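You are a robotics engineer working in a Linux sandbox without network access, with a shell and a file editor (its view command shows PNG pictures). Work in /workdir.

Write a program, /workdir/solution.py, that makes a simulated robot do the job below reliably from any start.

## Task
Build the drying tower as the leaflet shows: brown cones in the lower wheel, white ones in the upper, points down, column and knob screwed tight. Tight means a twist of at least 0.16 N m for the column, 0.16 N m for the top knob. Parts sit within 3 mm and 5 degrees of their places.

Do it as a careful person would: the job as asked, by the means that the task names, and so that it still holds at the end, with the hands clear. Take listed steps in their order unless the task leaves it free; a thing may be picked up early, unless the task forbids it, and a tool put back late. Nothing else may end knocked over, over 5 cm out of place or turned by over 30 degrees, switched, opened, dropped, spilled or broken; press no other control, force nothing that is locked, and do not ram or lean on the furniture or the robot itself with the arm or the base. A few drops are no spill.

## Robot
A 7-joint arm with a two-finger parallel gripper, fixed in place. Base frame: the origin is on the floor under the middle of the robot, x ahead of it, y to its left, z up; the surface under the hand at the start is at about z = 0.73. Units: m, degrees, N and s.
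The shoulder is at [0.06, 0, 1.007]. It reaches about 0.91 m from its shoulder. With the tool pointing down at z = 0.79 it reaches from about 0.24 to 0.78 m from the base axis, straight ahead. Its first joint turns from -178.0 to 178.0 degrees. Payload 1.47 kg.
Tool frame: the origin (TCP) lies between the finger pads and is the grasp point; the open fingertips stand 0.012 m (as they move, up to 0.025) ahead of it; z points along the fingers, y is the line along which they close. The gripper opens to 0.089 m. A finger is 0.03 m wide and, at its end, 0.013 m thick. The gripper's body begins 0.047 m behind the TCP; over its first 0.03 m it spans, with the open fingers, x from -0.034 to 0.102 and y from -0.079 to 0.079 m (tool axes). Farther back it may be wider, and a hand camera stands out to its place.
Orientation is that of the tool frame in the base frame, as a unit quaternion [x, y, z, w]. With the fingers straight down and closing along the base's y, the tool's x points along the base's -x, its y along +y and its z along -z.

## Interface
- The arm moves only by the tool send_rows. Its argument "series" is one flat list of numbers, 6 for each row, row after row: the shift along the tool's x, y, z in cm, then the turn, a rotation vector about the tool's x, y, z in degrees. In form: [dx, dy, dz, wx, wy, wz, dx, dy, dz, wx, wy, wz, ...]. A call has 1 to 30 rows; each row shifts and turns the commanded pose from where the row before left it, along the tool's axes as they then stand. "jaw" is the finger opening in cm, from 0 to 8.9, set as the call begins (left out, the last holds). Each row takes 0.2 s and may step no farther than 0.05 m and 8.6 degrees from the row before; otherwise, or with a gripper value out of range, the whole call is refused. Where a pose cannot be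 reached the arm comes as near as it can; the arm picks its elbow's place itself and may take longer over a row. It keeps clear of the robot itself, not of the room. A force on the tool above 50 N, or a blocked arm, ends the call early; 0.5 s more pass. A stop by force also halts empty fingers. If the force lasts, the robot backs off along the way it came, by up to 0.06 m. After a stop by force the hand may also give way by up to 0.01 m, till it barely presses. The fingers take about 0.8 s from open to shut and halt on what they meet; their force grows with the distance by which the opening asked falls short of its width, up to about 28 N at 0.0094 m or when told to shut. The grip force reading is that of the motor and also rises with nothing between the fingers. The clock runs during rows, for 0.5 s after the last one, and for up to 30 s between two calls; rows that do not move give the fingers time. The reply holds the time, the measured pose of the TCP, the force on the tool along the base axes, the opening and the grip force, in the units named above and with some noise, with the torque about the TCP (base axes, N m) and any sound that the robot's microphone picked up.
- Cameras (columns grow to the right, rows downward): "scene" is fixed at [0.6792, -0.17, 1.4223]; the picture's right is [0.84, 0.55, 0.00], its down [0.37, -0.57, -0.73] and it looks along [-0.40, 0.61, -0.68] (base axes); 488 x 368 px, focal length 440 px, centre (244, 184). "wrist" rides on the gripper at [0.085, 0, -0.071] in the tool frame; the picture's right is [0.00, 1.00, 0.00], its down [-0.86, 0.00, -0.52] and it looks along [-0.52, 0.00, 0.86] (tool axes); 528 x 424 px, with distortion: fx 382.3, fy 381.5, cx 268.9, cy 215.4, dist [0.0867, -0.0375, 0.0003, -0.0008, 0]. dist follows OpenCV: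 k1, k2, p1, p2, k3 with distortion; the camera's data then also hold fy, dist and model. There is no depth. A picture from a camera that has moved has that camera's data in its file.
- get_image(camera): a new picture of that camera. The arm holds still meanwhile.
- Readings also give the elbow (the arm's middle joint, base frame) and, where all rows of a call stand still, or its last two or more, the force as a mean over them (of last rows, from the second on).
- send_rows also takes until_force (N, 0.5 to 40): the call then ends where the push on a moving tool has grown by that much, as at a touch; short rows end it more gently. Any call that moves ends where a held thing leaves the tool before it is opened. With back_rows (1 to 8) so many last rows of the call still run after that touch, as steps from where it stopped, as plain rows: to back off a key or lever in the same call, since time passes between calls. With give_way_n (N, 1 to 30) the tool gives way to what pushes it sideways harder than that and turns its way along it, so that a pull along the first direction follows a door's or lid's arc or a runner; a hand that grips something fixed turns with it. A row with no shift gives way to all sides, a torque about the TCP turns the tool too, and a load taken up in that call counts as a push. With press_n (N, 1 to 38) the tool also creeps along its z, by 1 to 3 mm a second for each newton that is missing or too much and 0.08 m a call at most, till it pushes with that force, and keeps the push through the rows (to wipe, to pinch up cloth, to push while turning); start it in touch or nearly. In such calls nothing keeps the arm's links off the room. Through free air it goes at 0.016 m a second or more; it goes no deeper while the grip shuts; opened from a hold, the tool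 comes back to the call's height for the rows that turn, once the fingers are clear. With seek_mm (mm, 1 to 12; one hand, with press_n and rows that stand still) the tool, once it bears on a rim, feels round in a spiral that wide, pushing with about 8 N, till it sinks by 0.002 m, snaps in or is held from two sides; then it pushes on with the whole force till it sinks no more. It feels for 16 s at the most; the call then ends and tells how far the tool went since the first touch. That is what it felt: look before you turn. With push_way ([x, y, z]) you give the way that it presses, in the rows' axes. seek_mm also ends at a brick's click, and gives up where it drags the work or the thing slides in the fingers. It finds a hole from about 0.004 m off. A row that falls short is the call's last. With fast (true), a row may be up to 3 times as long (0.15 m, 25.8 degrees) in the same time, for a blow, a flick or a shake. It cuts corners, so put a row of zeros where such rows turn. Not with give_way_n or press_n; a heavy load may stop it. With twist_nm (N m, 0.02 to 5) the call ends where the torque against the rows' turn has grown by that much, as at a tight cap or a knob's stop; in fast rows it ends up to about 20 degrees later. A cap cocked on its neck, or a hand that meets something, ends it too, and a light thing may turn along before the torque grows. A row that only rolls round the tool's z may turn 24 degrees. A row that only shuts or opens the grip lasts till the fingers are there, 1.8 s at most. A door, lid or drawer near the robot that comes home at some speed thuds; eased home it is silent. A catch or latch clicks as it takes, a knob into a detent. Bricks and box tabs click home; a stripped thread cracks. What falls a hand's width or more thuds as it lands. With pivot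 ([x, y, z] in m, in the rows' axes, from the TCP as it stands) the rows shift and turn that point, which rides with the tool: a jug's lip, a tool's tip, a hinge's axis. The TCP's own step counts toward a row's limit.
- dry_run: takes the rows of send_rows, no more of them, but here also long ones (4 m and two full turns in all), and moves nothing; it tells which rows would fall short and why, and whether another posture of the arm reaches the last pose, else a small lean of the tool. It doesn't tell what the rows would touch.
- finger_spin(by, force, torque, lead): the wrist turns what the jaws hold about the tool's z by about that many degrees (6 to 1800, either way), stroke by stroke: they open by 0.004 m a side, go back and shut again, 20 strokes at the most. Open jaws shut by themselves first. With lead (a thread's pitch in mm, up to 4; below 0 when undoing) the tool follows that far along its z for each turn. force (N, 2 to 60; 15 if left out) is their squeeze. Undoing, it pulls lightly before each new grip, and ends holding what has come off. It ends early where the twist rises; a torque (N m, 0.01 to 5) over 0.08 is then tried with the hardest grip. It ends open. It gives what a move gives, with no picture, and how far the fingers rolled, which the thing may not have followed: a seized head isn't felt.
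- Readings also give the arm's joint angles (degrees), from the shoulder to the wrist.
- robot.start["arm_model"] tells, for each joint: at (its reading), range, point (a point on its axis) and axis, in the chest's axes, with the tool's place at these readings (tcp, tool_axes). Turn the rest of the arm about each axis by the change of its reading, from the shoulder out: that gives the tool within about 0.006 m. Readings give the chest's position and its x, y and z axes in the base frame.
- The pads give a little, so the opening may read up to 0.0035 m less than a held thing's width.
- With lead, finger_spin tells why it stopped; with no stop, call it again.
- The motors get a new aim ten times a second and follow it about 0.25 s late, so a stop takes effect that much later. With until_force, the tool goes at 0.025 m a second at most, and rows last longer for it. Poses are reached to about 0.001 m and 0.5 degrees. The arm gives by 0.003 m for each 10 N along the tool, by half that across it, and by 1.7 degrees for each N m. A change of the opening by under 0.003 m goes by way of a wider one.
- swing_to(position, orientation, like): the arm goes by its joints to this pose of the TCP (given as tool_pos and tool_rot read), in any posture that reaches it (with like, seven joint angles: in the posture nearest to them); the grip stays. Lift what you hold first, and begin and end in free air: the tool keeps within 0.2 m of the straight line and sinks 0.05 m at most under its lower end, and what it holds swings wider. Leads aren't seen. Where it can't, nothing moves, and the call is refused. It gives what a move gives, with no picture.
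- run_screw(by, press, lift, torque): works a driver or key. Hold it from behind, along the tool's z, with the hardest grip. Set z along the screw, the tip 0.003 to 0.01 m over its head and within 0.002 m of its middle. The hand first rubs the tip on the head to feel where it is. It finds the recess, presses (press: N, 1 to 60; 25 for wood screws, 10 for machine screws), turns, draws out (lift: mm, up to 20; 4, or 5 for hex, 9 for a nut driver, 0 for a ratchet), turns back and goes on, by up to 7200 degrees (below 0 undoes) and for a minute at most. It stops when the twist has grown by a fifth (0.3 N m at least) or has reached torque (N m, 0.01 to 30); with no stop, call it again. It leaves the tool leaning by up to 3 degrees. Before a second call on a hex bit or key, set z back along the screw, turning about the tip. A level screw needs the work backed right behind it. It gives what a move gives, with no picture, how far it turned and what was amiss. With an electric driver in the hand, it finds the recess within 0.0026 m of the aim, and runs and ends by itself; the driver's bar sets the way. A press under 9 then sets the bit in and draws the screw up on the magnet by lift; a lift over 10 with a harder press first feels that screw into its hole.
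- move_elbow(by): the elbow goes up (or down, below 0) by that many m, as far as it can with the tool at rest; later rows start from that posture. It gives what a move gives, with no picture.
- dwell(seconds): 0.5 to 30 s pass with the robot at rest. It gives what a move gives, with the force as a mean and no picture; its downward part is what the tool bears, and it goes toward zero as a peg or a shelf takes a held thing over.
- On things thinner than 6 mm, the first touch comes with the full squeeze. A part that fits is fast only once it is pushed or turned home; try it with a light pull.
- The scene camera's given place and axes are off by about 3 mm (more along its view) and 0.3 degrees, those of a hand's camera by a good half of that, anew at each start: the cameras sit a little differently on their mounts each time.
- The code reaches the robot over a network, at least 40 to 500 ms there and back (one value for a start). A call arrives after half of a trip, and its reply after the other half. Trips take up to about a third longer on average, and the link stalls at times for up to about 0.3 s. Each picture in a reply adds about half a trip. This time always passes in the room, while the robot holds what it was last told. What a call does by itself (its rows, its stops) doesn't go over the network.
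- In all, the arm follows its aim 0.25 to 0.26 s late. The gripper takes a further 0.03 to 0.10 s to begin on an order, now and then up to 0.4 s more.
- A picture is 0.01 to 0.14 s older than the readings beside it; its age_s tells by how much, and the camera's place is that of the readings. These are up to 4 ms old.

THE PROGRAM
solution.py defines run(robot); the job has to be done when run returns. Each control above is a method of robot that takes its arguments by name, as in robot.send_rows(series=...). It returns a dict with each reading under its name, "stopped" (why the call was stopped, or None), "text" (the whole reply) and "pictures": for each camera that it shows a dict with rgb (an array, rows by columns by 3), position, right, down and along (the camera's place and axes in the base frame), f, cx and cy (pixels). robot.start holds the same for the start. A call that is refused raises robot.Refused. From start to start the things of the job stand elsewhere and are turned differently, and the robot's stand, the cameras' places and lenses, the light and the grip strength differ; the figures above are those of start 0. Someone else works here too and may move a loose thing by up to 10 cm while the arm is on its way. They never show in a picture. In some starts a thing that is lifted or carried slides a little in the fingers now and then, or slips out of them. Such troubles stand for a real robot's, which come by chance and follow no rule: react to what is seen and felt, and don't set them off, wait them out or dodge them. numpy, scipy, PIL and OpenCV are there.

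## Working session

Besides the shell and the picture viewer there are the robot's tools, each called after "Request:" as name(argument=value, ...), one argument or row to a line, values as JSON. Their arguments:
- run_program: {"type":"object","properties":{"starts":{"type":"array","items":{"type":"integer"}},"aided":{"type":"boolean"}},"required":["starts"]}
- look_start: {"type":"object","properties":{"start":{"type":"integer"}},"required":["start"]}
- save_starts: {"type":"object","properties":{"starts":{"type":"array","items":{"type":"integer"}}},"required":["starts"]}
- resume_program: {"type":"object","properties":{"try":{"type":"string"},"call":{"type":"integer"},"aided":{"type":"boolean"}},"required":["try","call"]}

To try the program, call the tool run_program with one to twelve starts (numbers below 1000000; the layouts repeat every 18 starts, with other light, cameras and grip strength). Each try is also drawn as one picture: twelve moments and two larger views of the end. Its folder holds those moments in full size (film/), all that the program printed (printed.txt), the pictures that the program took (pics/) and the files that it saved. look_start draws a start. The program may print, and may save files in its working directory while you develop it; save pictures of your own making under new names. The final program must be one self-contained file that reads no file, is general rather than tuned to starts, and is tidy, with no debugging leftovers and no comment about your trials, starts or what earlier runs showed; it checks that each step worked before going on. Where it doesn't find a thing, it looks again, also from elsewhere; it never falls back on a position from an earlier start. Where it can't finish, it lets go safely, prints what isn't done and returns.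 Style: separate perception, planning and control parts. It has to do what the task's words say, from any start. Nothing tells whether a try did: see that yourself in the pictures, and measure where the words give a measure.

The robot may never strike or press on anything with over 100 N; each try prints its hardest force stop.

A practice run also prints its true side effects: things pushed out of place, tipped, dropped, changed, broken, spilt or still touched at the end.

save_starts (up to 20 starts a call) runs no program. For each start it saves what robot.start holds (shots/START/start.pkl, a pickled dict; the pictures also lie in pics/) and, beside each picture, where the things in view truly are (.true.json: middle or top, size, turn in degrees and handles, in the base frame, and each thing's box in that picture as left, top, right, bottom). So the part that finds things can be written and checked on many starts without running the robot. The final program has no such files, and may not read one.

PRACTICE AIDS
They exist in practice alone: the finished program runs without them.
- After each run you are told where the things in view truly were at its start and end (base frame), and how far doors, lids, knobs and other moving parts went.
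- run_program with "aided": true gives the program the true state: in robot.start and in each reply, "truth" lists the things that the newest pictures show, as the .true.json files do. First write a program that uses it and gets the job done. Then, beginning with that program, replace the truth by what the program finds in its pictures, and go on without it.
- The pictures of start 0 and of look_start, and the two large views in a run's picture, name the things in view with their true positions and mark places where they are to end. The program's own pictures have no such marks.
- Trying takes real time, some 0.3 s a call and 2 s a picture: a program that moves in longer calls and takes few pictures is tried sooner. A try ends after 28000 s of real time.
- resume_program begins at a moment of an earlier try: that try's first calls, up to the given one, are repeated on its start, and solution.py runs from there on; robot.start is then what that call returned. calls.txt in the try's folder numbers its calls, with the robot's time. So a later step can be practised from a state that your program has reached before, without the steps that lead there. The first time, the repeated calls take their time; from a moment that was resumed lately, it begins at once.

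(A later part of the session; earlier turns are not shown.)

```bash
cd /workdir && cat src/p6_job.py
```

```text
# ======================================================================================
# The job
# ======================================================================================

class Builder:
    """Mounts the parts in the leaflet's order, and checks each step before the next."""

    SURVEYS = [(0.52, (-14, 14, 42, -42)), (0.36, (-35, 0, 35)), (0.62, (0, 30, 60, -30, -60))]
    SURE = 0.3
    PATIENCE = 4

    def __init__(self, robot):
        self.arm, self.scene = Arm(robot), Scene()
        self.held, self.lost_at = None, None
        camera = robot.start["pictures"]["scene"]
        eye, along = np.array(camera["position"]), np.array(camera["along"])
        self.middle = azimuth(eye + along * (TABLE - eye[2]) / along[2])

    @property
    def planner(self):
        return Planner(self.scene.bodies, self.scene.surroundings)

    @property
    def carried(self):
        return Body(self.held.shape, self.arm.tool * self.held.pose)

    def travel(self, goal, opening=None):
        """Goes up, across and down to the goal. An empty hand takes this opening on the way."""
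        if not self.held:
            self.unwind()
        up, across, down = self.planner.route(self.arm.aim, goal, max(opening or 0.0, self.arm.opening), self.held)
        if up[-1].position[2] > self.arm.commanded.position[2] + 0.0005:
            self.arm.move(*up)
        self.arm.settle()
        self.arm.move(*across, **({"jaw": opening * 100} if opening else {}))
        self.arm.settle()
        if np.linalg.norm(down[-1].position - self.arm.commanded.position) > 0.0005:
            self.arm.move(*down)

    def rise(self, height):
        here = self.arm.aim
        if here.position[2] < height:
            self.arm.move(*(aim.pulled_in() for aim in here.line_to(here.raised(height - here.position[2]), 0.035)))

    def unwind(self):
        """Brings a contorted arm back to its plain posture, high over the table."""
        if self.arm.contorted:
            with contextlib.suppress(Setback):
                self.rise(1.14)
            self.arm.swing(Aim(at_height(SHOULDER, 1.14) + 0.45 * heading(azimuth(self.arm.tool.position))))

    # ---- Finding things

    def survey(self, reach, turns, views):
        """Adds views from above, but keeps to where the table has been seen, for walls stand beyond it."""
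        self.rise(1.12)
        self.arm.grip(0.089)
        for turn in turns:
            if len(views) < 2 or table_reaches(views, self.middle + turn * 1.1):
                with contextlib.suppress(Refusal):
                    self.arm.swing(Aim(at_height(SHOULDER, 1.2) + reach * heading(self.middle + turn), 0.0, 31.0))
                    views.append(self.arm.look())
        if not views:
            raise Setback("the table cannot be looked at")

    def inspect(self, place):
        """Looks at a place from four sides. Returns the views."""
        tops = [body.point(body.shape.height)[2] for body in self.scene.bodies
                if level_distance(body.position, place) < 0.15]
        height = max([0.84, place[2] + 0.06, *tops]) + 0.05
        rolls, views = (-135.0, -45.0, 45.0, 135.0), []
        for roll in rolls[::1 if self.arm.aim.roll < 0 else -1]:
            aim = Aim(at_height(place, height), roll)
            aim = aim.shifted((0.6 * (height - place[2]) - 0.06) * heading(aim.side))
            self.travel(self.planner.in_the_clear(aim, 0.089), 0.089)
            views.append(self.arm.look())
        return views

    def calibrate(self, surveyed):
        """Measures the hand camera's mount and the foot's place, by looking at the foot from four sides."""
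        views = self.inspect(self.scene.tower.position + 0.04 * UP)
        wheels = [(body, surveyed) for body in self.scene.loose if body.shape is WHEEL]
        mount = calibrate([(self.scene.tower.disc, views + surveyed), *wheels])
        for view in views + surveyed:
            view.remount(mount)
        foot, share = locate(views, self.scene.tower.disc)
        if share < 0.45 or not mount.any():
            raise Setback("the foot is not where it was")
        self.arm.mount, self.scene.tower = mount, Tower(foot.position)
        self.scene.survey(surveyed, untouched=True)

    def look_for(self, body):
        """Looks closely for a part near where it is guessed to be, however it lies. Tells whether it was found.

        A doubtful find, or one off to the side, is looked at once more.
        """
        for _ in range(2):
            place = body.middle
            body, sure = find_fallen(self.inspect(place), self.scene.tint, body, self.scene.bodies)
            if sure < 0.3 or not self.scene.surroundings.admits(body):
                return False
            if sure > 0.5 and level_distance(body.middle, place) < 0.05:
                break
        return sure > (0.36 if body.shape is COLUMN and body.pose.lean < 4 else 0.45) and self.scene.add(body)

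    def hunt(self, shape, views, tried):
        """Looks for a missing part where the views hint at it, and where it was lost."""
        centres = [at_height(SHOULDER, TABLE) + 0.52 * heading(self.middle + turn) for turn in (-35, 0, 35)]
        guesses = hints(views, self.scene, shape, centres if tried or self.lost_at is None else [self.lost_at])
        guesses[1:1] = [] if self.lost_at is None else [Body(shape, Pose(at_height(self.lost_at, TABLE)))]
        for guess in guesses:
            if all(level_distance(guess.middle, place) > 0.05 for place in tried):
                tried.append(guess.middle)
                if self.look_for(guess):
                    return True
        return False

    def take_stock(self):
        """Finds the tower and the loose parts, from more and more places while something is missing."""
        views, tried, untouched = [], collections.defaultdict(list), not self.arm.mount.any()
        for reach, turns in self.SURVEYS:
            self.survey(reach, turns, views)
            found = self.scene.survey(views, untouched)
            for shape in [] if untouched else self.scene.missing:
                if self.hunt(shape, views, tried[shape]):
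                    self.scene.surroundings = Surroundings(self.scene.surroundings.table, self.scene.bodies)
            if found and not self.scene.missing:
                break
        if not self.scene.tower:
            raise Setback("the tower's foot was not found")
        if untouched:
            self.calibrate(views)

    # ---- Handling a part

    def confirm(self, body, extent):
        """Looks at a loose part and corrects its pose."""
        seen, share = locate([self.arm.look()], body, besides(self.scene.bodies, body), extent)
        if share < self.SURE:
            raise Setback(f"the {body.shape.name} is not where it was")
        body.pose = seen.pose

    def close_on(self, body, grasp):
        """Goes down to the body, with the grasp following it as the looks correct its pose, and grips it."""
        aim, offset = grasp.aim, grasp.aim.position - body.middle
        self.confirm(body, 0.8)
        aim = aim.shifted(body.middle + offset - aim.position)
        self.arm.move(aim.backed(0.07))
        if self.arm.feel(aim.position - self.arm.commanded.position, 4):
            if np.linalg.norm(aim.position - self.arm.tool.position) > 0.004:
                raise Setback(f"the fingers met something on their way to the {body.shape.name}")
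            self.arm.move(self.arm.aim.raised(0.0015))
        before = body.position
        self.confirm(body, 0.4)
        if np.linalg.norm(body.position - before) > 0.003:
            self.arm.feel(body.position - before, 4)
        else:
            body.pose = body.pose.shifted((before - body.position) / 2)
        pose = self.arm.tool.inverse() * body.pose
        self.arm.grip(max(grasp.width - HANDLES[body.shape].squeeze, 0.0))
        if not max(grasp.width - 0.0045, self.arm.jaw + 0.001) < self.arm.opening < grasp.width + 0.0032:
            raise Setback(f"the fingers did not close on the {body.shape.name}")
        self.held, self.arm.width = Body(body.shape, Pose(pose.position * [1, 0, 1], pose.rotation)), self.arm.opening

    def take(self, body, grasp):
        """Grips a body. If that fails, the hand backs out and the body counts as missing."""
        handle = HANDLES[body.shape]
        self.travel(grasp.aim.backed(handle.standoff).pulled_in(), handle.wide)
        start = self.arm.aim
        try:
            self.close_on(body, grasp)
        except Setback:
            self.arm.grip(handle.wide)
            self.arm.move(start)
            raise
        finally:
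            self.lost_at = body.middle
            self.scene.remove(body)

    def pick(self, body, grasp):
        """Takes a body and lifts it free."""
        self.take(body, grasp)
        if body.pose.lean < 4 and level_distance(body.position, self.scene.tower.position) > 0.07:
            self.arm.move(self.arm.aim.shifted(grasp.way_out))
        elif self.arm.feel(grasp.way_out, 7, gentle=0.0):
            self.arm.move(grasp.aim)
            self.release()
            raise Setback(f"the {body.shape.name} is caught")

    def check_hold(self):
        """Looks how the part sits in the fingers now. Returns the view."""
        view = self.arm.look()
        self.held = held_pose(view, self.held, self.scene.bodies)
        return view

    def lower(self, seat, side, lean, force):
        """Lowers the held part onto the seat until it bears. Returns by how much it stands too high."""
        self.arm.move(placing(self.held, seat.pose, side, lean).raised(seat.entry + 0.005))
        self.arm.feel(-(seat.entry + 0.012) * UP, force, gentle=0.012)
        return self.carried.position[2] - seat.pose.position[2]

    def release(self):
        self.lost_at = self.carried.middle
        handle, self.held = HANDLES[self.held.shape], None
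        self.arm.grip(handle.wide)
        self.arm.move(self.arm.aim.backed(0.045).pulled_in())

    def set_down(self, seats):
        """Puts the held part down on one of the seats, as a loose part."""
        _, aim, seat = self.planner.best_placing(self.held, seats, self.arm.aim.roll)
        if aim is None:
            raise Setback(f"there is no place to put the {self.held.shape.name} down")
        lean = seat.pose.lean * np.sign(seat.pose.axis @ heading(aim.side))
        for _ in range(3):
            self.travel(aim.raised(seat.entry + 0.015))
            self.check_hold()
            if self.lower(seat, aim.side, lean, 2.5) < 0.008:
                break
            self.arm.move(aim.raised(seat.entry + 0.015))
        else:
            raise Setback(f"the {self.held.shape.name} cannot be put down")
        body = Body(self.held.shape, Pose(seat.pose.position, self.carried.pose.rotation))
        self.release()
        if seat.pose.lean < 4:
            self.scene.add(settled(body))
        elif not self.look_for(body):
            raise Setback(f"the {body.shape.name} has rolled away")

    def lay_down(self):
        """Lowers the held part onto bare table, however low it may hang in the fingers, and lets go."""
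        self.unwind()
        hanging = self.carried.pose.shifted(-0.6 * self.held.shape.height * UP)
        self.held = Body(self.held.shape, self.arm.tool.inverse() * hanging)
        spots = self.planner.free_spots(0.08, self.arm.tool.position) or [self.arm.tool.position]
        self.travel(Aim(at_height(spots[0], TABLE + 0.17), float(np.clip(self.arm.aim.roll, -90, 90))))
        self.arm.feel(-0.15 * UP, 2.5, gentle=0.0)
        self.release()
        self.lost_at = spots[0]

    def free_hand(self):
        """Puts down what the hand holds: on a stand if the hold is firm and allows that, or else as it comes."""
        if self.arm.width:
            with contextlib.suppress(Setback):
                self.set_down(self.planner.stands(self.held.shape, self.scene.slots, self.carried.middle))
        if self.held:
            self.lost_at = self.arm.tool.position
            if self.arm.holds_something():
                self.lay_down()
            self.held = None

    def fetch(self, step):
        """Takes a part for this step in a grasp that can mount it, after moving parts about if need be."""
        for _ in range(10):
            move = Strategy(self.scene, self.arm.aim.roll).next_move()
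            if move is None:
                break
            if not move.seats and is_engaged(move.body, self.scene.tower):
                self.take(move.body, move.grasp)
                return
            self.pick(move.body, move.grasp)
            if not move.seats:
                return
            self.set_down(move.seats)
        known = [body for body in self.scene.loose if body.shape is step.shape]
        for body in known:
            if not self.scene.stands_ready(body):
                self.lost_at = body.middle
                self.scene.remove(body)
        raise Setback(f"the {step.shape.name} " + ("cannot be gripped where it is" if known else "was not found"))

    # ---- Mounting a part

    def check_tower(self, views):
        """Corrects the tower's place and the turn of its top wheel, if the views show them well."""
        tower, share = follow_tower(views, self.scene.tower, self.scene.loose + ([self.carried] if self.held else []))
        if share > 0.45:
            hidden = self.held and self.held.shape is WHEEL
            self.scene.tower = replace(tower, yaws=self.scene.tower.yaws) if hidden else tower

    def insert(self, step, seat, side):
        """Lowers the held part into its hole or onto its stud. Tells whether it went in."""
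        high = self.lower(seat, side, 0.0, 2.5 if step.shape in CONES else 4)
        for _ in range(0 if step.shape in CONES else 2):
            if step.rest + 0.001 < high < step.entry + 0.006:
                if self.arm.seek(0.005) and step.torque:
                    return True
                high = self.carried.position[2] - seat.pose.position[2]
        return -0.005 < high < step.rest + 0.0016

    def screw(self, step):
        """Turns the held part down its thread until it is tight, and lets go."""
        self.lost_at, self.held = self.carried.middle, None
        for _ in range(4):
            tight = self.arm.spin(1800, step.torque)
            self.arm.grip(HANDLES[step.shape].wide)
            self.arm.move(Aim(at_height(self.scene.tower.position, self.arm.tool.position[2])))
            self.arm.settle()
            if tight:
                break
        self.arm.move(self.arm.aim.raised(0.07))
        if not tight:
            raise Setback(f"the {step.shape.name} did not come tight")

    def bring(self, step):
        """Brings the held part to the tower and into its hole or onto its stud. Returns the hole."""
        seats = tower_seats(self.scene.tower, self.scene.loose)
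        _, aim, seat = self.planner.best_placing(self.held, seats.values(), self.arm.aim.roll)
        if aim is None:
            raise Setback(f"the {step.shape.name} cannot reach its place")
        hole = next(hole for hole in seats if seats[hole] is seat)
        for _ in range(3):
            self.travel(aim.raised(step.entry + 0.015))
            self.check_tower([self.check_hold()])
            seat = tower_seat(self.scene.tower, hole)
            aim = min(placings(self.held, seat), key=lambda other: abs(wrap(other.side - aim.side)))
            if self.insert(step, seat, aim.side):
                return hole
            self.arm.move(self.arm.aim.raised(seat.pose.position[2] + step.entry + 0.015 - self.carried.position[2]))
        raise Setback(f"the {step.shape.name} does not go into its place")

    def mount(self, step):
        """Fits the held part to the tower, and checks that it sits there."""
        hole = None if is_engaged(self.carried, self.scene.tower) else self.bring(step)
        before = tower = self.scene.tower
        if step.shape is WHEEL:
            tower = tower.turned(tower.done > 0, self.carried.pose.yaw)
        if step.torque:
            self.screw(step)
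        else:
            self.release()
        self.scene.tower = replace(tower, holes=(*tower.holes, hole))
        if not self.sits([self.arm.look()]) and not self.sits(self.inspect(self.scene.tower.bodies[-1].middle)):
            self.scene.tower = before
            raise Setback(f"the {step.shape.name} does not sit in its place")

    def sits(self, views):
        """Whether the views show the part mounted last in its place."""
        self.check_tower(views)
        return in_place(views, self.scene.tower.bodies[-1], self.scene.bodies)

    def final_check(self):
        """Looks at the finished tower from four sides."""
        views = self.inspect(self.scene.tower.disc.middle)
        self.check_tower(views)
        for body in self.scene.tower.cones:
            if not in_place(views, body, self.scene.bodies):
                self.lost_at = body.middle
                self.scene.remove(body)
                raise Setback(f"a {body.shape.name} is out of its place")

    # ---- The whole job

    def recover(self):
        """Frees the hand and finds everything anew."""
        self.free_hand()
        self.unwind()
        self.take_stock()

    def build(self):
        """Works through the leaflet. Returns the last setback if the job had to be given up."""
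        setbacks, setback, unsure = collections.Counter(), None, True
        while max(setbacks.values(), default=0) < self.PATIENCE:
            try:
                if unsure:
                    self.recover()
                unsure = False
                if self.scene.tower.done == len(STEPS):
                    return self.final_check()
                step = STEPS[self.scene.tower.done]
                self.fetch(step)
                self.mount(step)
            except Setback as error:
                setback, unsure = error, True
                setbacks[self.scene.tower and self.scene.tower.done, str(error)] += 1
        return setback

    def withdraw(self):
        """Lets go of what is still held, as low as possible, and takes the hand clear."""
        with contextlib.suppress(Setback):
            self.free_hand()
        with contextlib.suppress(Setback):
            if self.held:
                self.arm.feel((TABLE - self.arm.tool.position[2]) * UP, 3)
                self.release()
        with contextlib.suppress(Setback):
            self.rise(1.05)


def run(robot):
    builder = Builder(robot)
    setback = builder.build()
    builder.withdraw()
    if setback:
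        left = STEPS[builder.scene.tower.done if builder.scene.tower else 0:]
        print(f"Not finished, because {setback}. Not mounted: {', '.join(s.shape.name for s in left) or 'nothing'}.")
    else:
        print("The drying tower is built.")
```

```bash
cd /workdir && cat src/p4_plan.py
```

```text
# ======================================================================================
# Planning
# ======================================================================================

SHOULDER_HEIGHT, UPPER_ARM, FOREARM, ARM_LENGTH, ARM_RADIUS = 1.007, 0.2977, 0.3512, 0.637, 0.07


class Posture:
    """The arm with its elbow up and its tool at a pose. Places are counted from the shoulder."""

    ORIGIN = at_height(SHOULDER, SHOULDER_HEIGHT)

    def __init__(self, tool):
        self.across, _, self.along = tool.rotation.as_matrix().T
        self.flange = tool.position - 0.247 * self.along - self.ORIGIN
        self.wrist = self.flange
        self.forearm = unit(heading(bearing(self.flange)) - 0.7 * UP)
        for _ in range(6):
            self.offset = unit(self.forearm - (self.forearm @ self.along) * self.along)
            before, self.wrist = self.wrist, self.flange - 0.076 * self.offset
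            span, out = np.linalg.norm(self.wrist), heading(bearing(self.wrist))
            cosine = (span ** 2 + FOREARM ** 2 - UPPER_ARM ** 2) / (2 * span * FOREARM)
            slope = np.arcsin(self.wrist[2] / span) - np.arccos(min(cosine, 1.0))
            self.elbow = self.wrist - FOREARM * (np.cos(slope) * out + np.sin(slope) * UP)
            self.dip = 0.2225 - slope
            self.forearm = np.cos(self.dip) * out - np.sin(self.dip) * UP
            self.settled = np.linalg.norm(self.wrist - before) < 0.001
            if self.settled:
                break

    def joints(self):
        turn = bearing(self.wrist)
        lean = np.degrees(np.arctan2(self.elbow @ heading(turn), self.elbow[2])) - 10.16
        inward = -np.sin(self.dip) * heading(turn) - np.cos(self.dip) * UP
        wrist = np.degrees([np.arctan2(self.along @ heading(turn + 90), self.along @ inward),
                            np.arccos(np.clip(self.along @ self.forearm, -1, 1)),
                            np.arctan2(np.cross(self.offset, self.across) @ self.along, self.offset @ self.across)])
        return [float(angle) for angle in (turn, lean, 0.0, 90 - lean + np.degrees(self.dip), *wrist)]

    @property
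    def plain(self):
        """Whether the elbow is not folded up, the forearm not turned over and the wrist well bent."""
        return self.settled and self.joints[3] < 152 and abs(self.joints[4]) < 105 and self.joints[5] > 15

    @property
    def spine(self):
        """Points along the middle of the forearm and the wrist, in the base frame."""
        return self.ORIGIN + np.vstack([np.linspace(self.elbow, self.wrist, 11)[3:],
                                        np.linspace(self.wrist, self.flange, 4)[1:]])


@dataclass(frozen=True)
class Aim:
    """A tool pose with the fingers closing along a level line.

    The roll is the bearing of the camera's side, counted from straight outward.
    The pitch swings the fingers from straight down toward that side.
    """

    position: np.ndarray
    roll: float = 0.0
    pitch: float = 0.0

    @staticmethod
    def of(pose):
        side = bearing(pose.rotation.apply([0.0, 1.0, 0.0])) + 90
        pitch = np.degrees(np.arctan2(pose.axis @ heading(side), -pose.axis[2]))
        return Aim(pose.position, wrap(side - azimuth(pose.position)), float(pitch))

    @staticmethod
    def facing(side, pitch, point, place):
        """The aim with the camera toward this bearing that puts a point of the tool frame on a place."""
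        position = place - Aim(place, side - azimuth(place), pitch).pose.rotation.apply(point)
        return Aim(position, wrap(side - azimuth(position)), pitch)

    @property
    def side(self):
        return azimuth(self.position) + self.roll

    def pose(self):
        return Pose(self.position, Rotation.from_euler("ZYX", [self.side, -self.pitch, 180], degrees=True))

    def shifted(self, offset):
        """The same orientation in the room at another place."""
        position = self.position + offset
        return Aim(position, self.roll + wrap(azimuth(self.position) - azimuth(position)), self.pitch)

    def backed(self, distance):
        return self.shifted(-distance * self.pose.axis)

    def raised(self, height):
        return self.shifted(height * UP)

    def posture(self):
        return Posture(self.pose)

    @property
    def reachable(self):
        wrist = self.posture.wrist
        return (np.linalg.norm(wrist) <= ARM_LENGTH and np.hypot(*wrist[:2]) > 0.16 and reach_of(self.position) > 0.2
                and self.posture.plain and max(abs(self.roll), abs(self.posture.joints[6])) <= 160)

    def pulled_in(self):
        """The aim, pitched less and moved level toward the shoulder as far as the wrist and the arm's length demand."""
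        aim = self
        while abs(aim.pitch) > 4 and not aim.posture.plain:
            aim = replace(aim, pitch=aim.pitch - 4 * np.sign(aim.pitch))
        for _ in range(4):
            excess = np.linalg.norm(aim.posture.wrist) - ARM_LENGTH
            if excess > 0:
                aim = aim.shifted(-1.1 * excess * heading(bearing(aim.posture.wrist)))
        return aim

    def toward(self, other, share):
        return Aim(self.position + share * (other.position - self.position),
                   self.roll + share * (other.roll - self.roll), self.pitch + share * (other.pitch - self.pitch))

    def line_to(self, other, step, turn=7.5):
        """Aims on the straight way to the other, no farther apart than the step and the turn."""
        length = np.linalg.norm(other.position - self.position)
        swept = abs(other.roll - self.roll) + np.degrees(length / min(reach_of(self.position), reach_of(other.position)))
        count = max(int(np.ceil(max(length / step, np.hypot(swept, other.pitch - self.pitch) / turn))), 1)
        return [self.toward(other, (k + 1) / count) for k in range(count)]


@dataclass(frozen=True)
class Handle:
    """How a part is held, and from how far it is looked at before."""

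    heights: tuple      # places on its axis where it may be gripped, the best first
    depth: float        # how far the fingertips reach past that place when it stands
    wide: float         # opening on the way in and out
    squeeze: float      # by how much the opening that is asked for falls short of its width
    standoff: float


CONE_HANDLE = Handle((0.073, 0.06, 0.047, 0.032, 0.018), 0.008, 0.023, 0.0035, 0.09)
HANDLES = {WHEEL: Handle((0.034,), 0.007, 0.05, 0.032, 0.12),
           COLUMN: Handle((0.055, 0.04, 0.025), 0.008, 0.045, 0.024, 0.12),
           KNOB: Handle((0.013, 0.015, 0.008), 0.006, 0.048, 0.029, 0.12),
           BROWN: CONE_HANDLE,
           WHITE: CONE_HANDLE}


@dataclass(frozen=True)
class Seat:
    """A place for a part. The part meets it this much higher and slides down from there."""

    pose: Pose
    entry: float = 0.0
    keyed: bool = False     # whether a wheel's holes have to point as the pose says


@dataclass(frozen=True)
class Grasp:
    """Where the fingers take a part, how wide it is there, and the shift that frees it."""

    aim: Aim
    width: float
    way_out: np.ndarray


def sides(pose, step=15):
    """Bearings of the camera's side that keep the pose's axis between the fingers, with its lean that way."""
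    if not 4 < pose.lean < 176:
        return [(azimuth(pose.position) + roll, 180.0 * (pose.lean > 90)) for roll in range(-150, 151, step)]
    return [(bearing(pose.axis), pose.lean), (bearing(pose.axis) + 180, -pose.lean)]


def pad_point(pitch, depth, width):
    """The middle of the level line across the finger pad that lies this far over the pad's lowest corner."""
    sine, cosine = max(abs(np.sin(np.radians(pitch))), 1e-6), np.cos(np.radians(pitch))
    across = (np.clip((depth - 0.02 * cosine) / sine, 0, 0.03) + min(depth / sine, 0.03)) / 2
    return [np.sign(pitch) * (across - 0.015), 0.0, fingertip(width) - (depth - across * sine) / cosine]


def holds(body):
    """The ways to take a body: the cost of the pitch and of the place on the body, the aim and the width."""
    handle = HANDLES[body.shape]
    upright = body.pose.lean < 4
    for rank, height in enumerate(handle.heights[:1] if upright else handle.heights):
        width = 2 * float(np.interp(height + 0.004 * (body.shape in CONES), *body.shape.profile.T))
        depth = handle.depth if abs(body.pose.axis[2]) > 0.8 else width / 2 - 0.0018
        for side, lean in sides(body.pose):
            in_line = [] if upright or abs(lean) > 40 else [-lean]
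            for pitch in [*in_line, *range(-40, 81, 10)]:
                points = [] if body.shape is WHEEL and abs(pitch + lean) > 35 else [pad_point(pitch, depth, width)]
                if body.shape is KNOB and not upright and abs(pitch) > 25:
                    points += [[x, 0.0, fingertip(width) - 0.003] for x in (0.0, -0.002 * np.sign(pitch))]
                for point in points:
                    yield abs(pitch) / 15 + rank / 2, Aim.facing(side, pitch, point, body.point(height)), width


def placing(held, pose, side, lean=0.0):
    """The aim, with the camera toward this side, that brings a held body to a pose's place and lean."""
    slant = np.degrees(np.arctan2(held.pose.axis[0], -held.pose.axis[2]))
    return Aim.facing(side, wrap(slant - lean), held.position, pose.position)


def placings(held, seat):
    """The ways to bring a held body to a seat."""
    if not seat.keyed:
        return [placing(held, seat.pose, side, lean) for side, lean in sides(seat.pose, 10)]
    first = seat.pose.yaw - (placing(held, seat.pose, 0.0).pose * held.pose).yaw
    return [placing(held, seat.pose, first + k * HOLE_STEP) for k in range(5)]


@functools.lru_cache(maxsize=32)
def hand_skin(*openings):
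    """Points on the faces of the hand's boxes, at each of these openings."""
    points = []
    for box in {box for opening in openings for box in hand_boxes(opening)}:
        grid = np.stack(np.meshgrid(*(np.linspace(a, b, int(abs(b - a) / 0.012) + 2) for a, b in box)), axis=-1)
        points.append(grid[np.isclose(grid[..., None], box).any(axis=(-1, -2))])
    return np.vstack(points)


class Planner:
    """Chooses grasps, placings and ways that keep the hand clear of what is on the table."""

    MARGIN = 0.015
    UNDERSIDE = ARM_RADIUS * np.vstack([-UP, circle(0.5, -0.87, 6), circle(0.87, -0.5, 10)])

    def __init__(self, bodies, surroundings):
        self.bodies, self.surroundings, self.table = bodies, surroundings, surroundings.table
        self.solid = np.vstack([np.empty((0, 3)), *(body.pose.apply(body.shape.skin) for body in bodies)])
        self.skyline = self.relief(self.solid, 0.004)

    def canopy(self):
        """The relief that ways through the air keep above."""
        return np.maximum(self.relief(self.solid, self.MARGIN), self.relief(self.surroundings.tall, 0.01)) + self.MARGIN

    def without(self, *bodies):
        return Planner([body for body in self.bodies if body not in bodies], self.surroundings)

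    def relief(self, points, margin):
        """A map of the highest point within the margin around each cell of the table."""
        heights = np.full(self.table.cells.shape[:2], TABLE, np.float32)
        np.maximum.at(heights, self.table.index(points), points[:, 2])
        return cv2.dilate(heights, disc_kernel(margin / self.table.CELL + 0.5))

    def sunk(self, relief, aim, opening, held=None):
        """By how much the forearm, the hand or what is between its fingers lies under a relief; below zero if over it."""
        opening = round(opening, 3)
        hand = ([hand_skin(opening), held.pose.apply(held.shape.skin)] if held
                else [hand_skin(opening, 0.55 * opening, 0.1 * opening)])
        arm = aim.posture.spine[:, None] + self.UNDERSIDE
        points = np.vstack([aim.pose.apply(np.vstack(hand)), *arm])
        return float((relief[self.table.index(points)] - points[:, 2]).max())

    @staticmethod
    def gaps(points, aim, opening):
        """Distance of the points from each piece of the hand and from the forearm."""
        boxes, spine = np.array(hand_boxes(opening))[..., None], aim.posture.spine
        local = aim.pose.rotation.as_matrix().T @ (points - aim.position).T
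        local = np.ascontiguousarray(local[:, (local[2] < 0.06) & (np.abs(local[0]) < 0.17) & (np.abs(local[1]) < 0.15)])
        beyond = np.abs(local - boxes.mean(axis=2)) - np.ptp(boxes, axis=2) / 2
        high = points[points[:, 2] > spine[:, 2].min() - ARM_RADIUS - 0.03]
        return np.append(beyond.max(axis=1).min(axis=1, initial=1.0), cdist(high, spine).min(initial=1.0) - ARM_RADIUS)

    def crowding(self, aim, opening):
        """A cost that grows as the hand nears things; infinite where it would touch a known one."""
        over_table = min(aim.pose.apply(hand_skin(round(opening, 3)))[:, 2].min(),
                         aim.posture.spine[:, 2].min() - ARM_RADIUS) - TABLE
        gaps = np.append(self.gaps(self.solid, aim, opening), over_table) if over_table > 0.0007 else np.zeros(1)
        if gaps.min() < 0.0007:
            return np.inf
        doubtful = self.gaps(self.surroundings.tall, aim, opening).min()
        return np.exp(-gaps / 0.005).sum() + 2 * np.exp(-max(doubtful, -0.03) / self.MARGIN)

    def passage(self, aim, shift, opening, held=None):
        """The crowding on the straight way from the aim; infinite unless there is open sky at its end."""
        if self.sunk(self.skyline, aim.shifted(shift), opening, held) > 0 or not aim.shifted(shift / 3).reachable:
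            return np.inf
        count = int(np.linalg.norm(shift) / 0.02) + 1
        return max(self.crowding(aim.shifted(shift * (k + 1) / count), opening) for k in range(count))

    def way_out(self, aim, width, held):
        """The cheapest shift that frees a gripped body, with its cost: upward, or else out from under something."""
        for height in (0.03, 0.06):
            cost = self.passage(aim, height * UP, width, held)
            if cost < np.inf:
                return cost / 2, height * UP
        best, body = (np.inf, None), Body(held.shape, aim.pose * held.pose)
        for shift in (0.06 * heading(aim.side + turn) + 0.01 * UP for turn in range(0, 360, 45)):
            if all(body.distance(self.solid - shift * share).min() > -0.002 for share in np.linspace(0.15, 1, 7)):
                best = min(best, (1 + self.passage(aim, shift, width, held), shift), key=lambda option: option[0])
        return best

    @staticmethod
    def twist(aim, roll):
        """The cost of a wrist that is rolled far, or far from where it was."""
        return abs(aim.roll) * (0.002 + abs(aim.pitch) / 4000) + abs(aim.roll - roll) * 0.001

    def best_placing(self, held, seats, roll):
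        """The cheapest placing of a held body on any of the seats: cost, aim and seat."""
        wide, best = HANDLES[held.shape].wide, (np.inf, None, None)
        options = [(self.twist(aim, roll) + abs(aim.pitch) / 30, aim, seat)
                   for seat in seats for aim in placings(held, seat) if -62 < aim.pitch < 82]
        for cost, aim, seat in sorted(options, key=lambda option: option[0]):
            rise = (seat.entry + self.MARGIN) * UP
            if cost < best[0] and aim.reachable and aim.shifted(rise).reachable:
                cost += self.crowding(aim, wide)
                if cost < best[0]:
                    cost += max(self.passage(aim, shift, wide) for shift in (rise, -0.045 * aim.pose.axis)) / 2
                if cost < best[0]:
                    best = (cost, aim, seat)
        return best

    def grasps(self, body, roll, wanted):
        """The wanted grasps of a body that the hand can get into and out of, with their costs, roughly cheapest first."""
        handle, rest = HANDLES[body.shape], self.without(body)
        options = [(cost + self.twist(aim, roll), aim, width) for cost, aim, width in holds(body)]
        for cost, aim, width in sorted(options, key=lambda option: option[0]):
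            held = Body(body.shape, aim.pose.inverse() * body.pose)
            if aim.reachable and wanted(cost, held):
                cost += self.crowding(aim, handle.wide)
                if wanted(cost, held):
                    cost += self.passage(aim, -handle.standoff * aim.pose.axis, handle.wide) / 2
                if wanted(cost, held):
                    extra, shift = rest.way_out(aim, width, held)
                    if wanted(cost + extra, held):
                        yield cost + extra, Grasp(aim, width, shift), held

    def best_grasp(self, body, seats, roll, straight=False):
        """The cheapest grasp from which the body can go to one of the seats, or None.

        A straight grasp has the body's axis along the tool's, as screwing needs it.
        """
        rest, best, onward = self.without(body), (np.inf, None), {}

        def kind(held):
            return tuple(np.round(np.append(held.position * 1500, held.pose.axis * 30)))

        def wanted(cost, held):
            return cost + onward.get(kind(held), 0.0) < best[0] and not (straight and held.pose.lean < 177)

        for cost, grasp, held in self.grasps(body, roll, wanted):
            if kind(held) not in onward:
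                onward[kind(held)] = rest.best_placing(held, seats, grasp.aim.roll)[0]
            if wanted(cost, held):
                best = (cost + onward[kind(held)], grasp)
        return best[1]

    def route(self, start, goal, opening, held=None):
        """A clear way as three legs: up, across and down. A part is carried low, and over bare table."""
        relief = self.canopy if held else self.canopy + self.MARGIN
        vias = [[]]
        if level_distance(start.position, goal.position) > 0.05:
            vias += [[start.position + length * heading(angle)]
                     for length in (0.07, 0.14) for angle in range(0, 360, 30)]
        ways = [self.contour(start, goal, via, relief, opening, held)
                for via in vias if all(reach_of(place) > 0.28 for place in via)]
        clutter = cv2.blur((self.skyline > TABLE) + 3.0 * (self.surroundings.room == 0), (41, 41))

        def cost(way):
            places = np.array([(aim.pose * held.pose if held else aim).position for aim in (start, *way, goal)])
            exposure = 15 * (places[:, 2] - TABLE) + 8 * clutter[self.table.index(places)] * bool(held)
            return np.linalg.norm(np.diff(places, axis=0), axis=1) @ (1 + (exposure[1:] + exposure[:-1]) / 2)

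        way = min(ways, key=cost)
        return [[aim.pulled_in() for aim in start.line_to(start.raised(way[0].position[2] - start.position[2]), 0.035)],
                way[:0:-2][::-1],
                [aim.pulled_in() for aim in goal.raised(way[-1].position[2] - goal.position[2]).line_to(goal, 0.035)]]

    def contour(self, start, goal, vias, relief, opening, held):
        """Aims from over the start to over the goal that stay above the relief, with one rise and one fall."""
        corners = np.array([at_height(place, 0.0) for place in (start.position, *vias, goal.position)])
        marks = np.append(0, np.cumsum(np.linalg.norm(np.diff(corners, axis=0), axis=1) + 1e-6))
        turn = np.hypot(goal.roll - start.roll, goal.pitch - start.pitch)
        along = np.linspace(0, marks[-1], int(max(marks[-1] / 0.013, turn / 3.5)) + 2)
        level = [replace(start.toward(goal, mark / marks[-1]), position=np.array([np.interp(mark, marks, x) for x in corners.T]))
                 for mark in along]
        heights = np.full(len(level), min(start.position[2], goal.position[2]))
        heights[[0, -1]] = start.position[2], goal.position[2]
        for _ in range(2):
            way = [aim.raised(height).pulled_in() for aim, height in zip(level, heights)]
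            heights += np.maximum([self.sunk(relief, aim, opening, held) for aim in way], 0)
            heights = np.minimum(np.maximum.accumulate(heights), np.maximum.accumulate(heights[::-1])[::-1])
            heights = (heights - 1.3 * np.abs(along - along[:, None])).max(axis=1)
        return [aim.raised(height).pulled_in() for aim, height in zip(level, heights)]

    def in_the_clear(self, aim, opening):
        """An aim near this one that the arm reaches with room around the hand; rather aside than higher up."""
        shifts = [np.zeros(3), *(length * heading(angle) for length in (0.04, 0.08, 0.13) for angle in range(0, 360, 45))]
        options = [aim.shifted(shift).pulled_in() for shift in shifts]
        for _ in range(2):
            options = [option.raised(max(self.sunk(self.canopy, option, opening), 0)).pulled_in() for option in options]
        return min(options, key=lambda option: np.linalg.norm((option.position - aim.position) * [1, 1, 1.5])
                   + (not option.reachable))

    def free_spots(self, radius, near, count=6):
        """Bare places well within reach that have this much room around them, the nearest first."""
        spots = np.array([at_height(SHOULDER, TABLE) + reach * heading(azimuth(near) + turn)
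                          for reach in np.arange(0.34, 0.65, 0.03) for turn in range(-90, 91, 4)])
        room = self.surroundings.room_at(spots)
        for body in self.bodies:
            room = np.minimum(room, body.distance(spots + 0.008 * UP))
        merit = np.minimum(room - radius, 0.06) * 6 - np.linalg.norm(spots - near, axis=1)
        chosen = []
        for k in np.argsort(-merit):
            if room[k] > radius and all(level_distance(spots[k], spot) > 0.05 for spot in chosen):
                chosen.append(spots[k])
        return chosen[:count]

    def stands(self, shape, slots, near):
        """Seats off the tower where a part can stand: free slots for a cone, bare table for the others."""
        if shape in CONES:
            return [Seat(slot, BLOCK.height - BLOCK_SLOTS[0][2]) for slot in slots
                    if Body(shape, slot.shifted(0.03 * UP)).distance(self.solid).min() > 0.002]
        return [Seat(Pose(spot)) for spot in self.free_spots(shape.radius + 0.035, near)]

    def beds(self, shape, near):
        """Seats where a part lies across the arm's reach, from where it can be stood up."""
        spots = self.free_spots(0.07, at_height(SHOULDER, TABLE) + 0.48 * heading(azimuth(near)))
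        return [Seat(Body.along(shape, spot + (shape.radius + 0.0015) * UP, heading(azimuth(spot) + turn)).pose)
                for spot in spots if shape is not WHEEL for turn in (-100, -60, 60, 100)]


def tower_seat(tower, hole):
    """The seat of the tower's next part. A wheel's holes lie over those below, or one points outward."""
    step = STEPS[tower.done]
    if step.shape is WHEEL:
        tower = tower.turned(tower.done > 0, tower.yaws[0] if tower.done else azimuth(tower.position))
    return Seat(tower.place(tower.done, hole), step.entry, keyed=step.shape is WHEEL)


def tower_seats(tower, loose):
    """The seats for the tower's next part that no loose body covers, by their holes."""
    points = np.vstack([np.zeros(3), *(body.pose.apply(body.shape.skin) for body in loose)])
    seats = {hole: tower_seat(tower, hole) for hole in tower.open_holes()}
    return {hole: seat for hole, seat in seats.items()
            if Body(STEPS[tower.done].shape, seat.pose).distance(points).min() > 0}


def is_engaged(body, tower):
    """Whether a part that is to be screwed on next already sits on its stud."""
    step, offset = STEPS[tower.done], body.position - tower.place(tower.done).position
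    return bool(step.torque) and body.pose.lean < 4 and np.hypot(*offset[:2]) < 0.003 and offset[2] < step.entry - 0.0015


@dataclass(frozen=True)
class Move:
    """A part to take, its grasp, and the seats off the tower where it may go; none if it is to be mounted."""

    body: Body
    grasp: Grasp
    seats: tuple = ()


class Strategy:
    """Decides which part to move next for the leaflet's current step, and where to."""

    def __init__(self, scene, roll):
        self.scene, self.roll, self.step = scene, roll, STEPS[scene.tower.done]
        self.planner = Planner(scene.bodies, scene.surroundings)

    def next_move(self):
        """Fallen parts go first, while there is most room around them; of the others the farthest. May be None."""
        parts = sorted((body for body in self.scene.loose if body.shape is self.step.shape),
                       key=lambda body: -reach_of(body.position))
        groups = [[body for body in parts if self.scene.stands_ready(body) == ready] for ready in (False, True)]
        moves = (way(self.planner, body) for group in groups
                 for way in (self.to_tower, self.aside, self.room_for) for body in group)
        return next((move for move in moves if move), None)

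    def to_tower(self, planner, body):
        seats = tower_seats(self.scene.tower, besides(self.scene.loose, body)).values()
        grasp = planner.best_grasp(body, seats, self.roll, straight=bool(self.step.torque))
        return grasp and Move(body, grasp)

    def aside(self, planner, body, wanted=None):
        """A move to a better place off the tower, out of the way of a wanted move."""
        for seats in (planner.stands(body.shape, self.scene.slots, body.middle), planner.beds(body.shape, body.middle)):
            seats = tuple(seat for seat in seats if not (wanted and self.hinders(Body(body.shape, seat.pose), wanted)))
            grasp = planner.best_grasp(body, seats, self.roll) if seats else None
            if grasp:
                return Move(body, grasp, seats)
        return None

    def hinders(self, other, move):
        alone, handle, aim = Planner([other], self.scene.surroundings), HANDLES[move.body.shape], move.grasp.aim
        held = Body(move.body.shape, aim.pose.inverse() * move.body.pose)
        return np.isinf(alone.crowding(aim, handle.wide) + alone.passage(aim, -handle.standoff * aim.pose.axis, handle.wide)
                        + alone.passage(aim, move.grasp.way_out, move.grasp.width, held))

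    def room_for(self, planner, body):
        """A move of a neighbour that keeps the hand from a body."""
        movable = [other for other in self.scene.loose if other.shape is not BLOCK and other is not body]
        movable += self.scene.tower.cones if self.step.shape in CONES else []
        movable.sort(key=lambda other: body.distance(other.pose.apply(other.shape.skin)).min())
        for count in (1, 2, 4, 10):
            freed = planner.without(*movable[:count])
            wanted = self.to_tower(freed, body) or self.aside(freed, body)
            for other in movable[:count] if wanted else []:
                if self.hinders(other, wanted):
                    due = other.shape is self.step.shape and other in self.scene.loose
                    move = (due and self.to_tower(planner, other)) or self.aside(planner, other, wanted)
                    if move:
                        return move
        return None
```

```bash
cd /workdir && sed -n 1,75p runs/031_start52/dev.log | cut -c1-220
```

```text
#0 t=0 cpu=1 recover  J=[90, -45, -62, 120, -38, 86, -140]
#0 t=0 cpu=1 survey    J=[90, -45, -62, 120, -38, 86, -140]
  surveyed True 4 carry(0.45@-16 z0) wheel(0.44@37 z0) wheel(0.60@32 z0) knob(0.53@-3 z0) colum(0.49@56 z0) foot(0.28@5 z0) missing []
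#10 t=14.1 cpu=12 calibrate  J=[-39, -13, -1, 105, 0, 58, 0]
  locate foot share 0.75 moved [-1.8 -2.1  0. ] 0.0 err [0.5 0.6 0.2] lean 0.0/0
  surveyed True 4 carry(0.45@-17 z0) wheel(0.44@37 z0) wheel(0.60@32 z0) knob(0.53@-4 z0) colum(0.49@56 z0) foot(0.28@5 z0) missing []
#23 t=56.7 cpu=24 take wheel(0.60@32 z20) lean 0 r=0.601 roll=0 pitch=-20 J=[-31, -23, 24, 152, 12, 51, 113]
  locate wheel share 0.94 moved [-0.5 -1.   0. ] -1.3 err [0.5 0.3 0. ] lean 0.0/0 yaw -0.3
  locate wheel share 0.57 moved [-0.6 -0.3  0. ] 6.4 err [-0.1 -0.   0. ] lean 0.0/0 yaw 6.1
#35 t=87.9 cpu=26 mount wheel J=[22, 55, 20, 60, -15, 88, 7]
  held wheel at [16.4  0.  53. ] same o=0.0316 err [-0.5  0.6  0.3] lean 0.4/0 yaw 4.0
  tower share 0.94 moved [0. 0. 0.] [0. 0.] err [0.5 0.6 0.2] lean 0.0/0
  lowered high=8.1 r=0.280 roll=36 pitch=-20 off [0.1 0.1 0. ]
    #40 send_rows p=[0.3382, 0.0246, 0.8053] F=[0.4, 0.2, -2.9] o=0.0316 J=[-5, -5, 16, 151, -10, 52, -22] ['the tool went since the first touch: [-0.0004, -0.0011, -0.0004]', 'stopped in row 8: it sank and bears again, 
  tower share 0.89 moved [0. 0. 0.] [-2.6  0. ] err [0.5 0.6 0. ] lean 0.0/0 yaw -0.4
  seated wheel share 0.78 dz 0.7 lean 0.7 err [0.5 0.6 0. ] lean 0.0/0 yaw -0.4
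#43 t=111.3 cpu=31 take column(0.49@56 z56) lean 0 r=0.492 roll=15 pitch=0 J=[-4, -9, 17, 147, -8, 60, -23]
  locate column share 0.66 moved [ 0.1 -0.6  0. ] 0.0 err [1.6 0.7 0.2] lean 0.0/0
  locate column share 0.52 moved [-0.4 -0.4  0. ] 0.0 err [1.2 0.3 0.2] lean 0.0/0
#54 t=131.9 cpu=33 set_down 6 seats lean 0 J=[23, 18, 34, 122, -14, 44, -5]
  held column at [ 0.5  0.  72.7] same o=0.0248 err [1.  0.2 0.2] lean 0.2/0
  lowered high=0.2 r=0.610 roll=0 pitch=-0 off [-0.3  0.5  0. ]
#64 t=145.6 cpu=35 take column(0.61@42 z56) lean 0 r=0.610 roll=-0 pitch=0 J=[40, 33, 2, 90, -2, 56, 1]
  locate column share 0.67 moved [0.4 0.9 0. ] 0.0 err [0.9 1.2 0.3] lean 0.0/0
  locate column share 0.54 moved [ 0.1 -0.6  0. ] 0.0 err [1.  0.6 0.3] lean 0.0/0
#73 t=159.8 cpu=35 set_down 6 seats lean 0 J=[39, 35, 3, 91, -2, 54, 1]
  held column at [ 0.2  0.  71.1] MOVED [ 0.   0.  -0.7] turn [0. 0. 0.] o=0.025 err [1.  1.  0.2] lean 0.0/0
  lowered high=0.6 r=0.580 roll=-0 pitch=-0 off [-0.1 -0.4  0. ]
#79 t=169.7 cpu=37 take column(0.58@52 z56) lean 0 r=0.580 roll=0 pitch=0 J=[45, 28, 8, 99, -4, 53, 3]
  locate column share 0.67 moved [-0.2 -0.5  0. ] 0.0 err [0.7 0.5 0.3] lean 0.0/0
  locate column share 0.52 moved [-0.  -0.6  0. ] 0.0 err [ 0.7 -0.1  0.3] lean 0.0/0
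#88 t=184.0 cpu=38 set_down 6 seats lean 0 J=[44, 30, 8, 100, -5, 51, 3]
  held column at [-0.1  0.  71.9] same o=0.0247 err [0.7 0.3 0.2] lean 0.0/0
  lowered high=0.4 r=0.640 roll=0 pitch=-0 off [-0.1  0.5  0. ]
#94 t=193.8 cpu=40 take column(0.64@42 z56) lean 0 r=0.640 roll=0 pitch=0 J=[38, 40, 5, 80, -4, 60, 2]
  locate column share 0.68 moved [-0.2  0.6  0. ] 0.0 err [1.  0.7 0.3] lean 0.0/0
  locate column share 0.52 moved [-0.1 -0.8  0. ] 0.0 err [ 0.9 -0.1  0.3] lean 0.0/0
#103 t=207.9 cpu=40 set_down 6 seats lean 0 J=[38, 41, 5, 80, -4, 58, 2]
  held column at [-0.3  0.  72.4] same o=0.0249 err [0.5 1.  0.2] lean 0.2/0
  lowered high=0.1 r=0.580 roll=0 pitch=0 off [-0.9  0.6  0. ]
#109 t=217.7 cpu=42 take column(0.58@52 z56) lean 0 r=0.580 roll=-0 pitch=0 J=[43, 29, 10, 99, -6, 53, 4]
  locate column share 0.64 moved [-0.4  0.3  0. ] 0.0 err [0.6 0.4 0.3] lean 0.0/0
  locate column share 0.56 moved [-0.2 -0.6  0. ] 0.0 err [ 0.4 -0.2  0.3] lean 0.0/0
#118 t=232.0 cpu=42 set_down 6 seats lean 0 J=[43, 30, 10, 100, -7, 51, 4]
  held column at [ 0.  -0.  72.2] same o=0.0249 err [1.2 0.4 0. ] lean 0.0/0
  lowered high=0.4 r=0.640 roll=-0 pitch=-0 off [-0.5  0.4  0. ]
#124 t=242.0 cpu=45 take column(0.64@42 z56) lean 0 r=0.640 roll=-0 pitch=0 J=[37, 40, 7, 80, -5, 60, 3]
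  locate column share 0.68 moved [-0.8  0.6  0. ] 0.0 err [0.3 0.8 0.3] lean 0.0/0
  locate column share 0.52 moved [ 0.1 -0.5  0. ] 0.0 err [0.5 0.2 0.3] lean 0.0/0
#133 t=256.0 cpu=45 set_down 6 seats lean 0 J=[36, 41, 7, 81, -5, 58, 3]
  held column at [-0.1  0.  71.2] MOVED [-0.   0.  -0.8] turn [-0. -0.  0.] o=0.025 err [ 0.1  0.2 -0.2] lean 0.3/1
  lowered high=1.0 r=0.580 roll=-0 pitch=0 off [-0.8 -0.2  0. ]
#139 t=265.6 cpu=47 take column(0.58@52 z56) lean 0 r=0.580 roll=-0 pitch=0 J=[42, 29, 12, 99, -7, 53, 5]
  locate column share 0.67 moved [-0.3 -1.   0. ] 0.0 err [0.7 1.2 0.3] lean 0.0/0
  locate column share 0.48 moved [-0.2 -0.8  0. ] 0.0 err [0.5 0.4 0.3] lean 0.0/0
#148 t=279.8 cpu=48 set_down 6 seats lean 0 J=[41, 30, 12, 100, -8, 51, 5]
  held column at [ 0.1  0.  71.3] same o=0.025 err [1.1 0.  0.3] lean 0.2/0
  lowered high=0.3 r=0.640 roll=-0 pitch=0 off [-0.1  0.1  0. ]
#154 t=289.4 cpu=49 take column(0.64@42 z56) lean 0 r=0.640 roll=0 pitch=0 J=[36, 40, 8, 80, -6, 60, 3]
  locate column share 0.65 moved [0.3 0.4 0. ] 0.0 err [0.5 0.6 0.3] lean 0.0/0
  locate column share 0.53 moved [-0.4 -0.7  0. ] 0.0 err [ 0.1 -0.1  0.3] lean 0.0/0
#163 t=303.2 cpu=49 set_down 6 seats lean 0 J=[35, 41, 8, 81, -6, 58, 4]
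  held column at [-0.1  0.  71.8] same o=0.0245 err [ 1.2  0.8 -0.6] lean 0.0/0
  lowered high=-0.0 r=0.580 roll=0 pitch=0 off [0.1 0.7 0. ]
#169 t=312.8 cpu=51 take column(0.58@52 z56) lean 0 r=0.580 roll=-0 pitch=0 J=[40, 29, 13, 99, -8, 53, 5]
  locate column share 0.66 moved [0.6 1.  0. ] 0.0 err [0.5 1.  0.3] lean 0.0/0
  locate column share 0.51 moved [-0.4 -0.5  0. ] 0.0 err [0.2 0.5 0.3] lean 0.0/0
#178 t=326.6 cpu=51 set_down 6 seats lean 0 J=[40, 30, 13, 100, -8, 51, 5]
  held column at [-0.6  0.  71.4] same o=0.0246 err [0.8 0.9 0.2] lean 0.2/0
  lowered high=0.3 r=0.640 roll=-0 pitch=0 off [-0.5 -0.1  0. ]
#184 t=336.0 cpu=52 take column(0.64@41 z56) lean 0 r=0.640 roll=0 pitch=0 J=[35, 40, 9, 80, -7, 60, 4]
  locate column share 0.69 moved [-0.2  0.3  0. ] 0.0 err [1.  0.3 0.3] lean 0.0/0
  locate column share 0.53 moved [-0.5 -0.4  0. ] 0.0 err [ 0.6 -0.1  0.3] lean 0.0/0
#193 t=349.8 cpu=53 set_down 6 seats lean 0 J=[35, 41, 9, 81, -7, 58, 4]
  held column at [-0.1  0.  72.3] same o=0.025 err [ 0.   1.1 -0.3] lean 0.0/0
```

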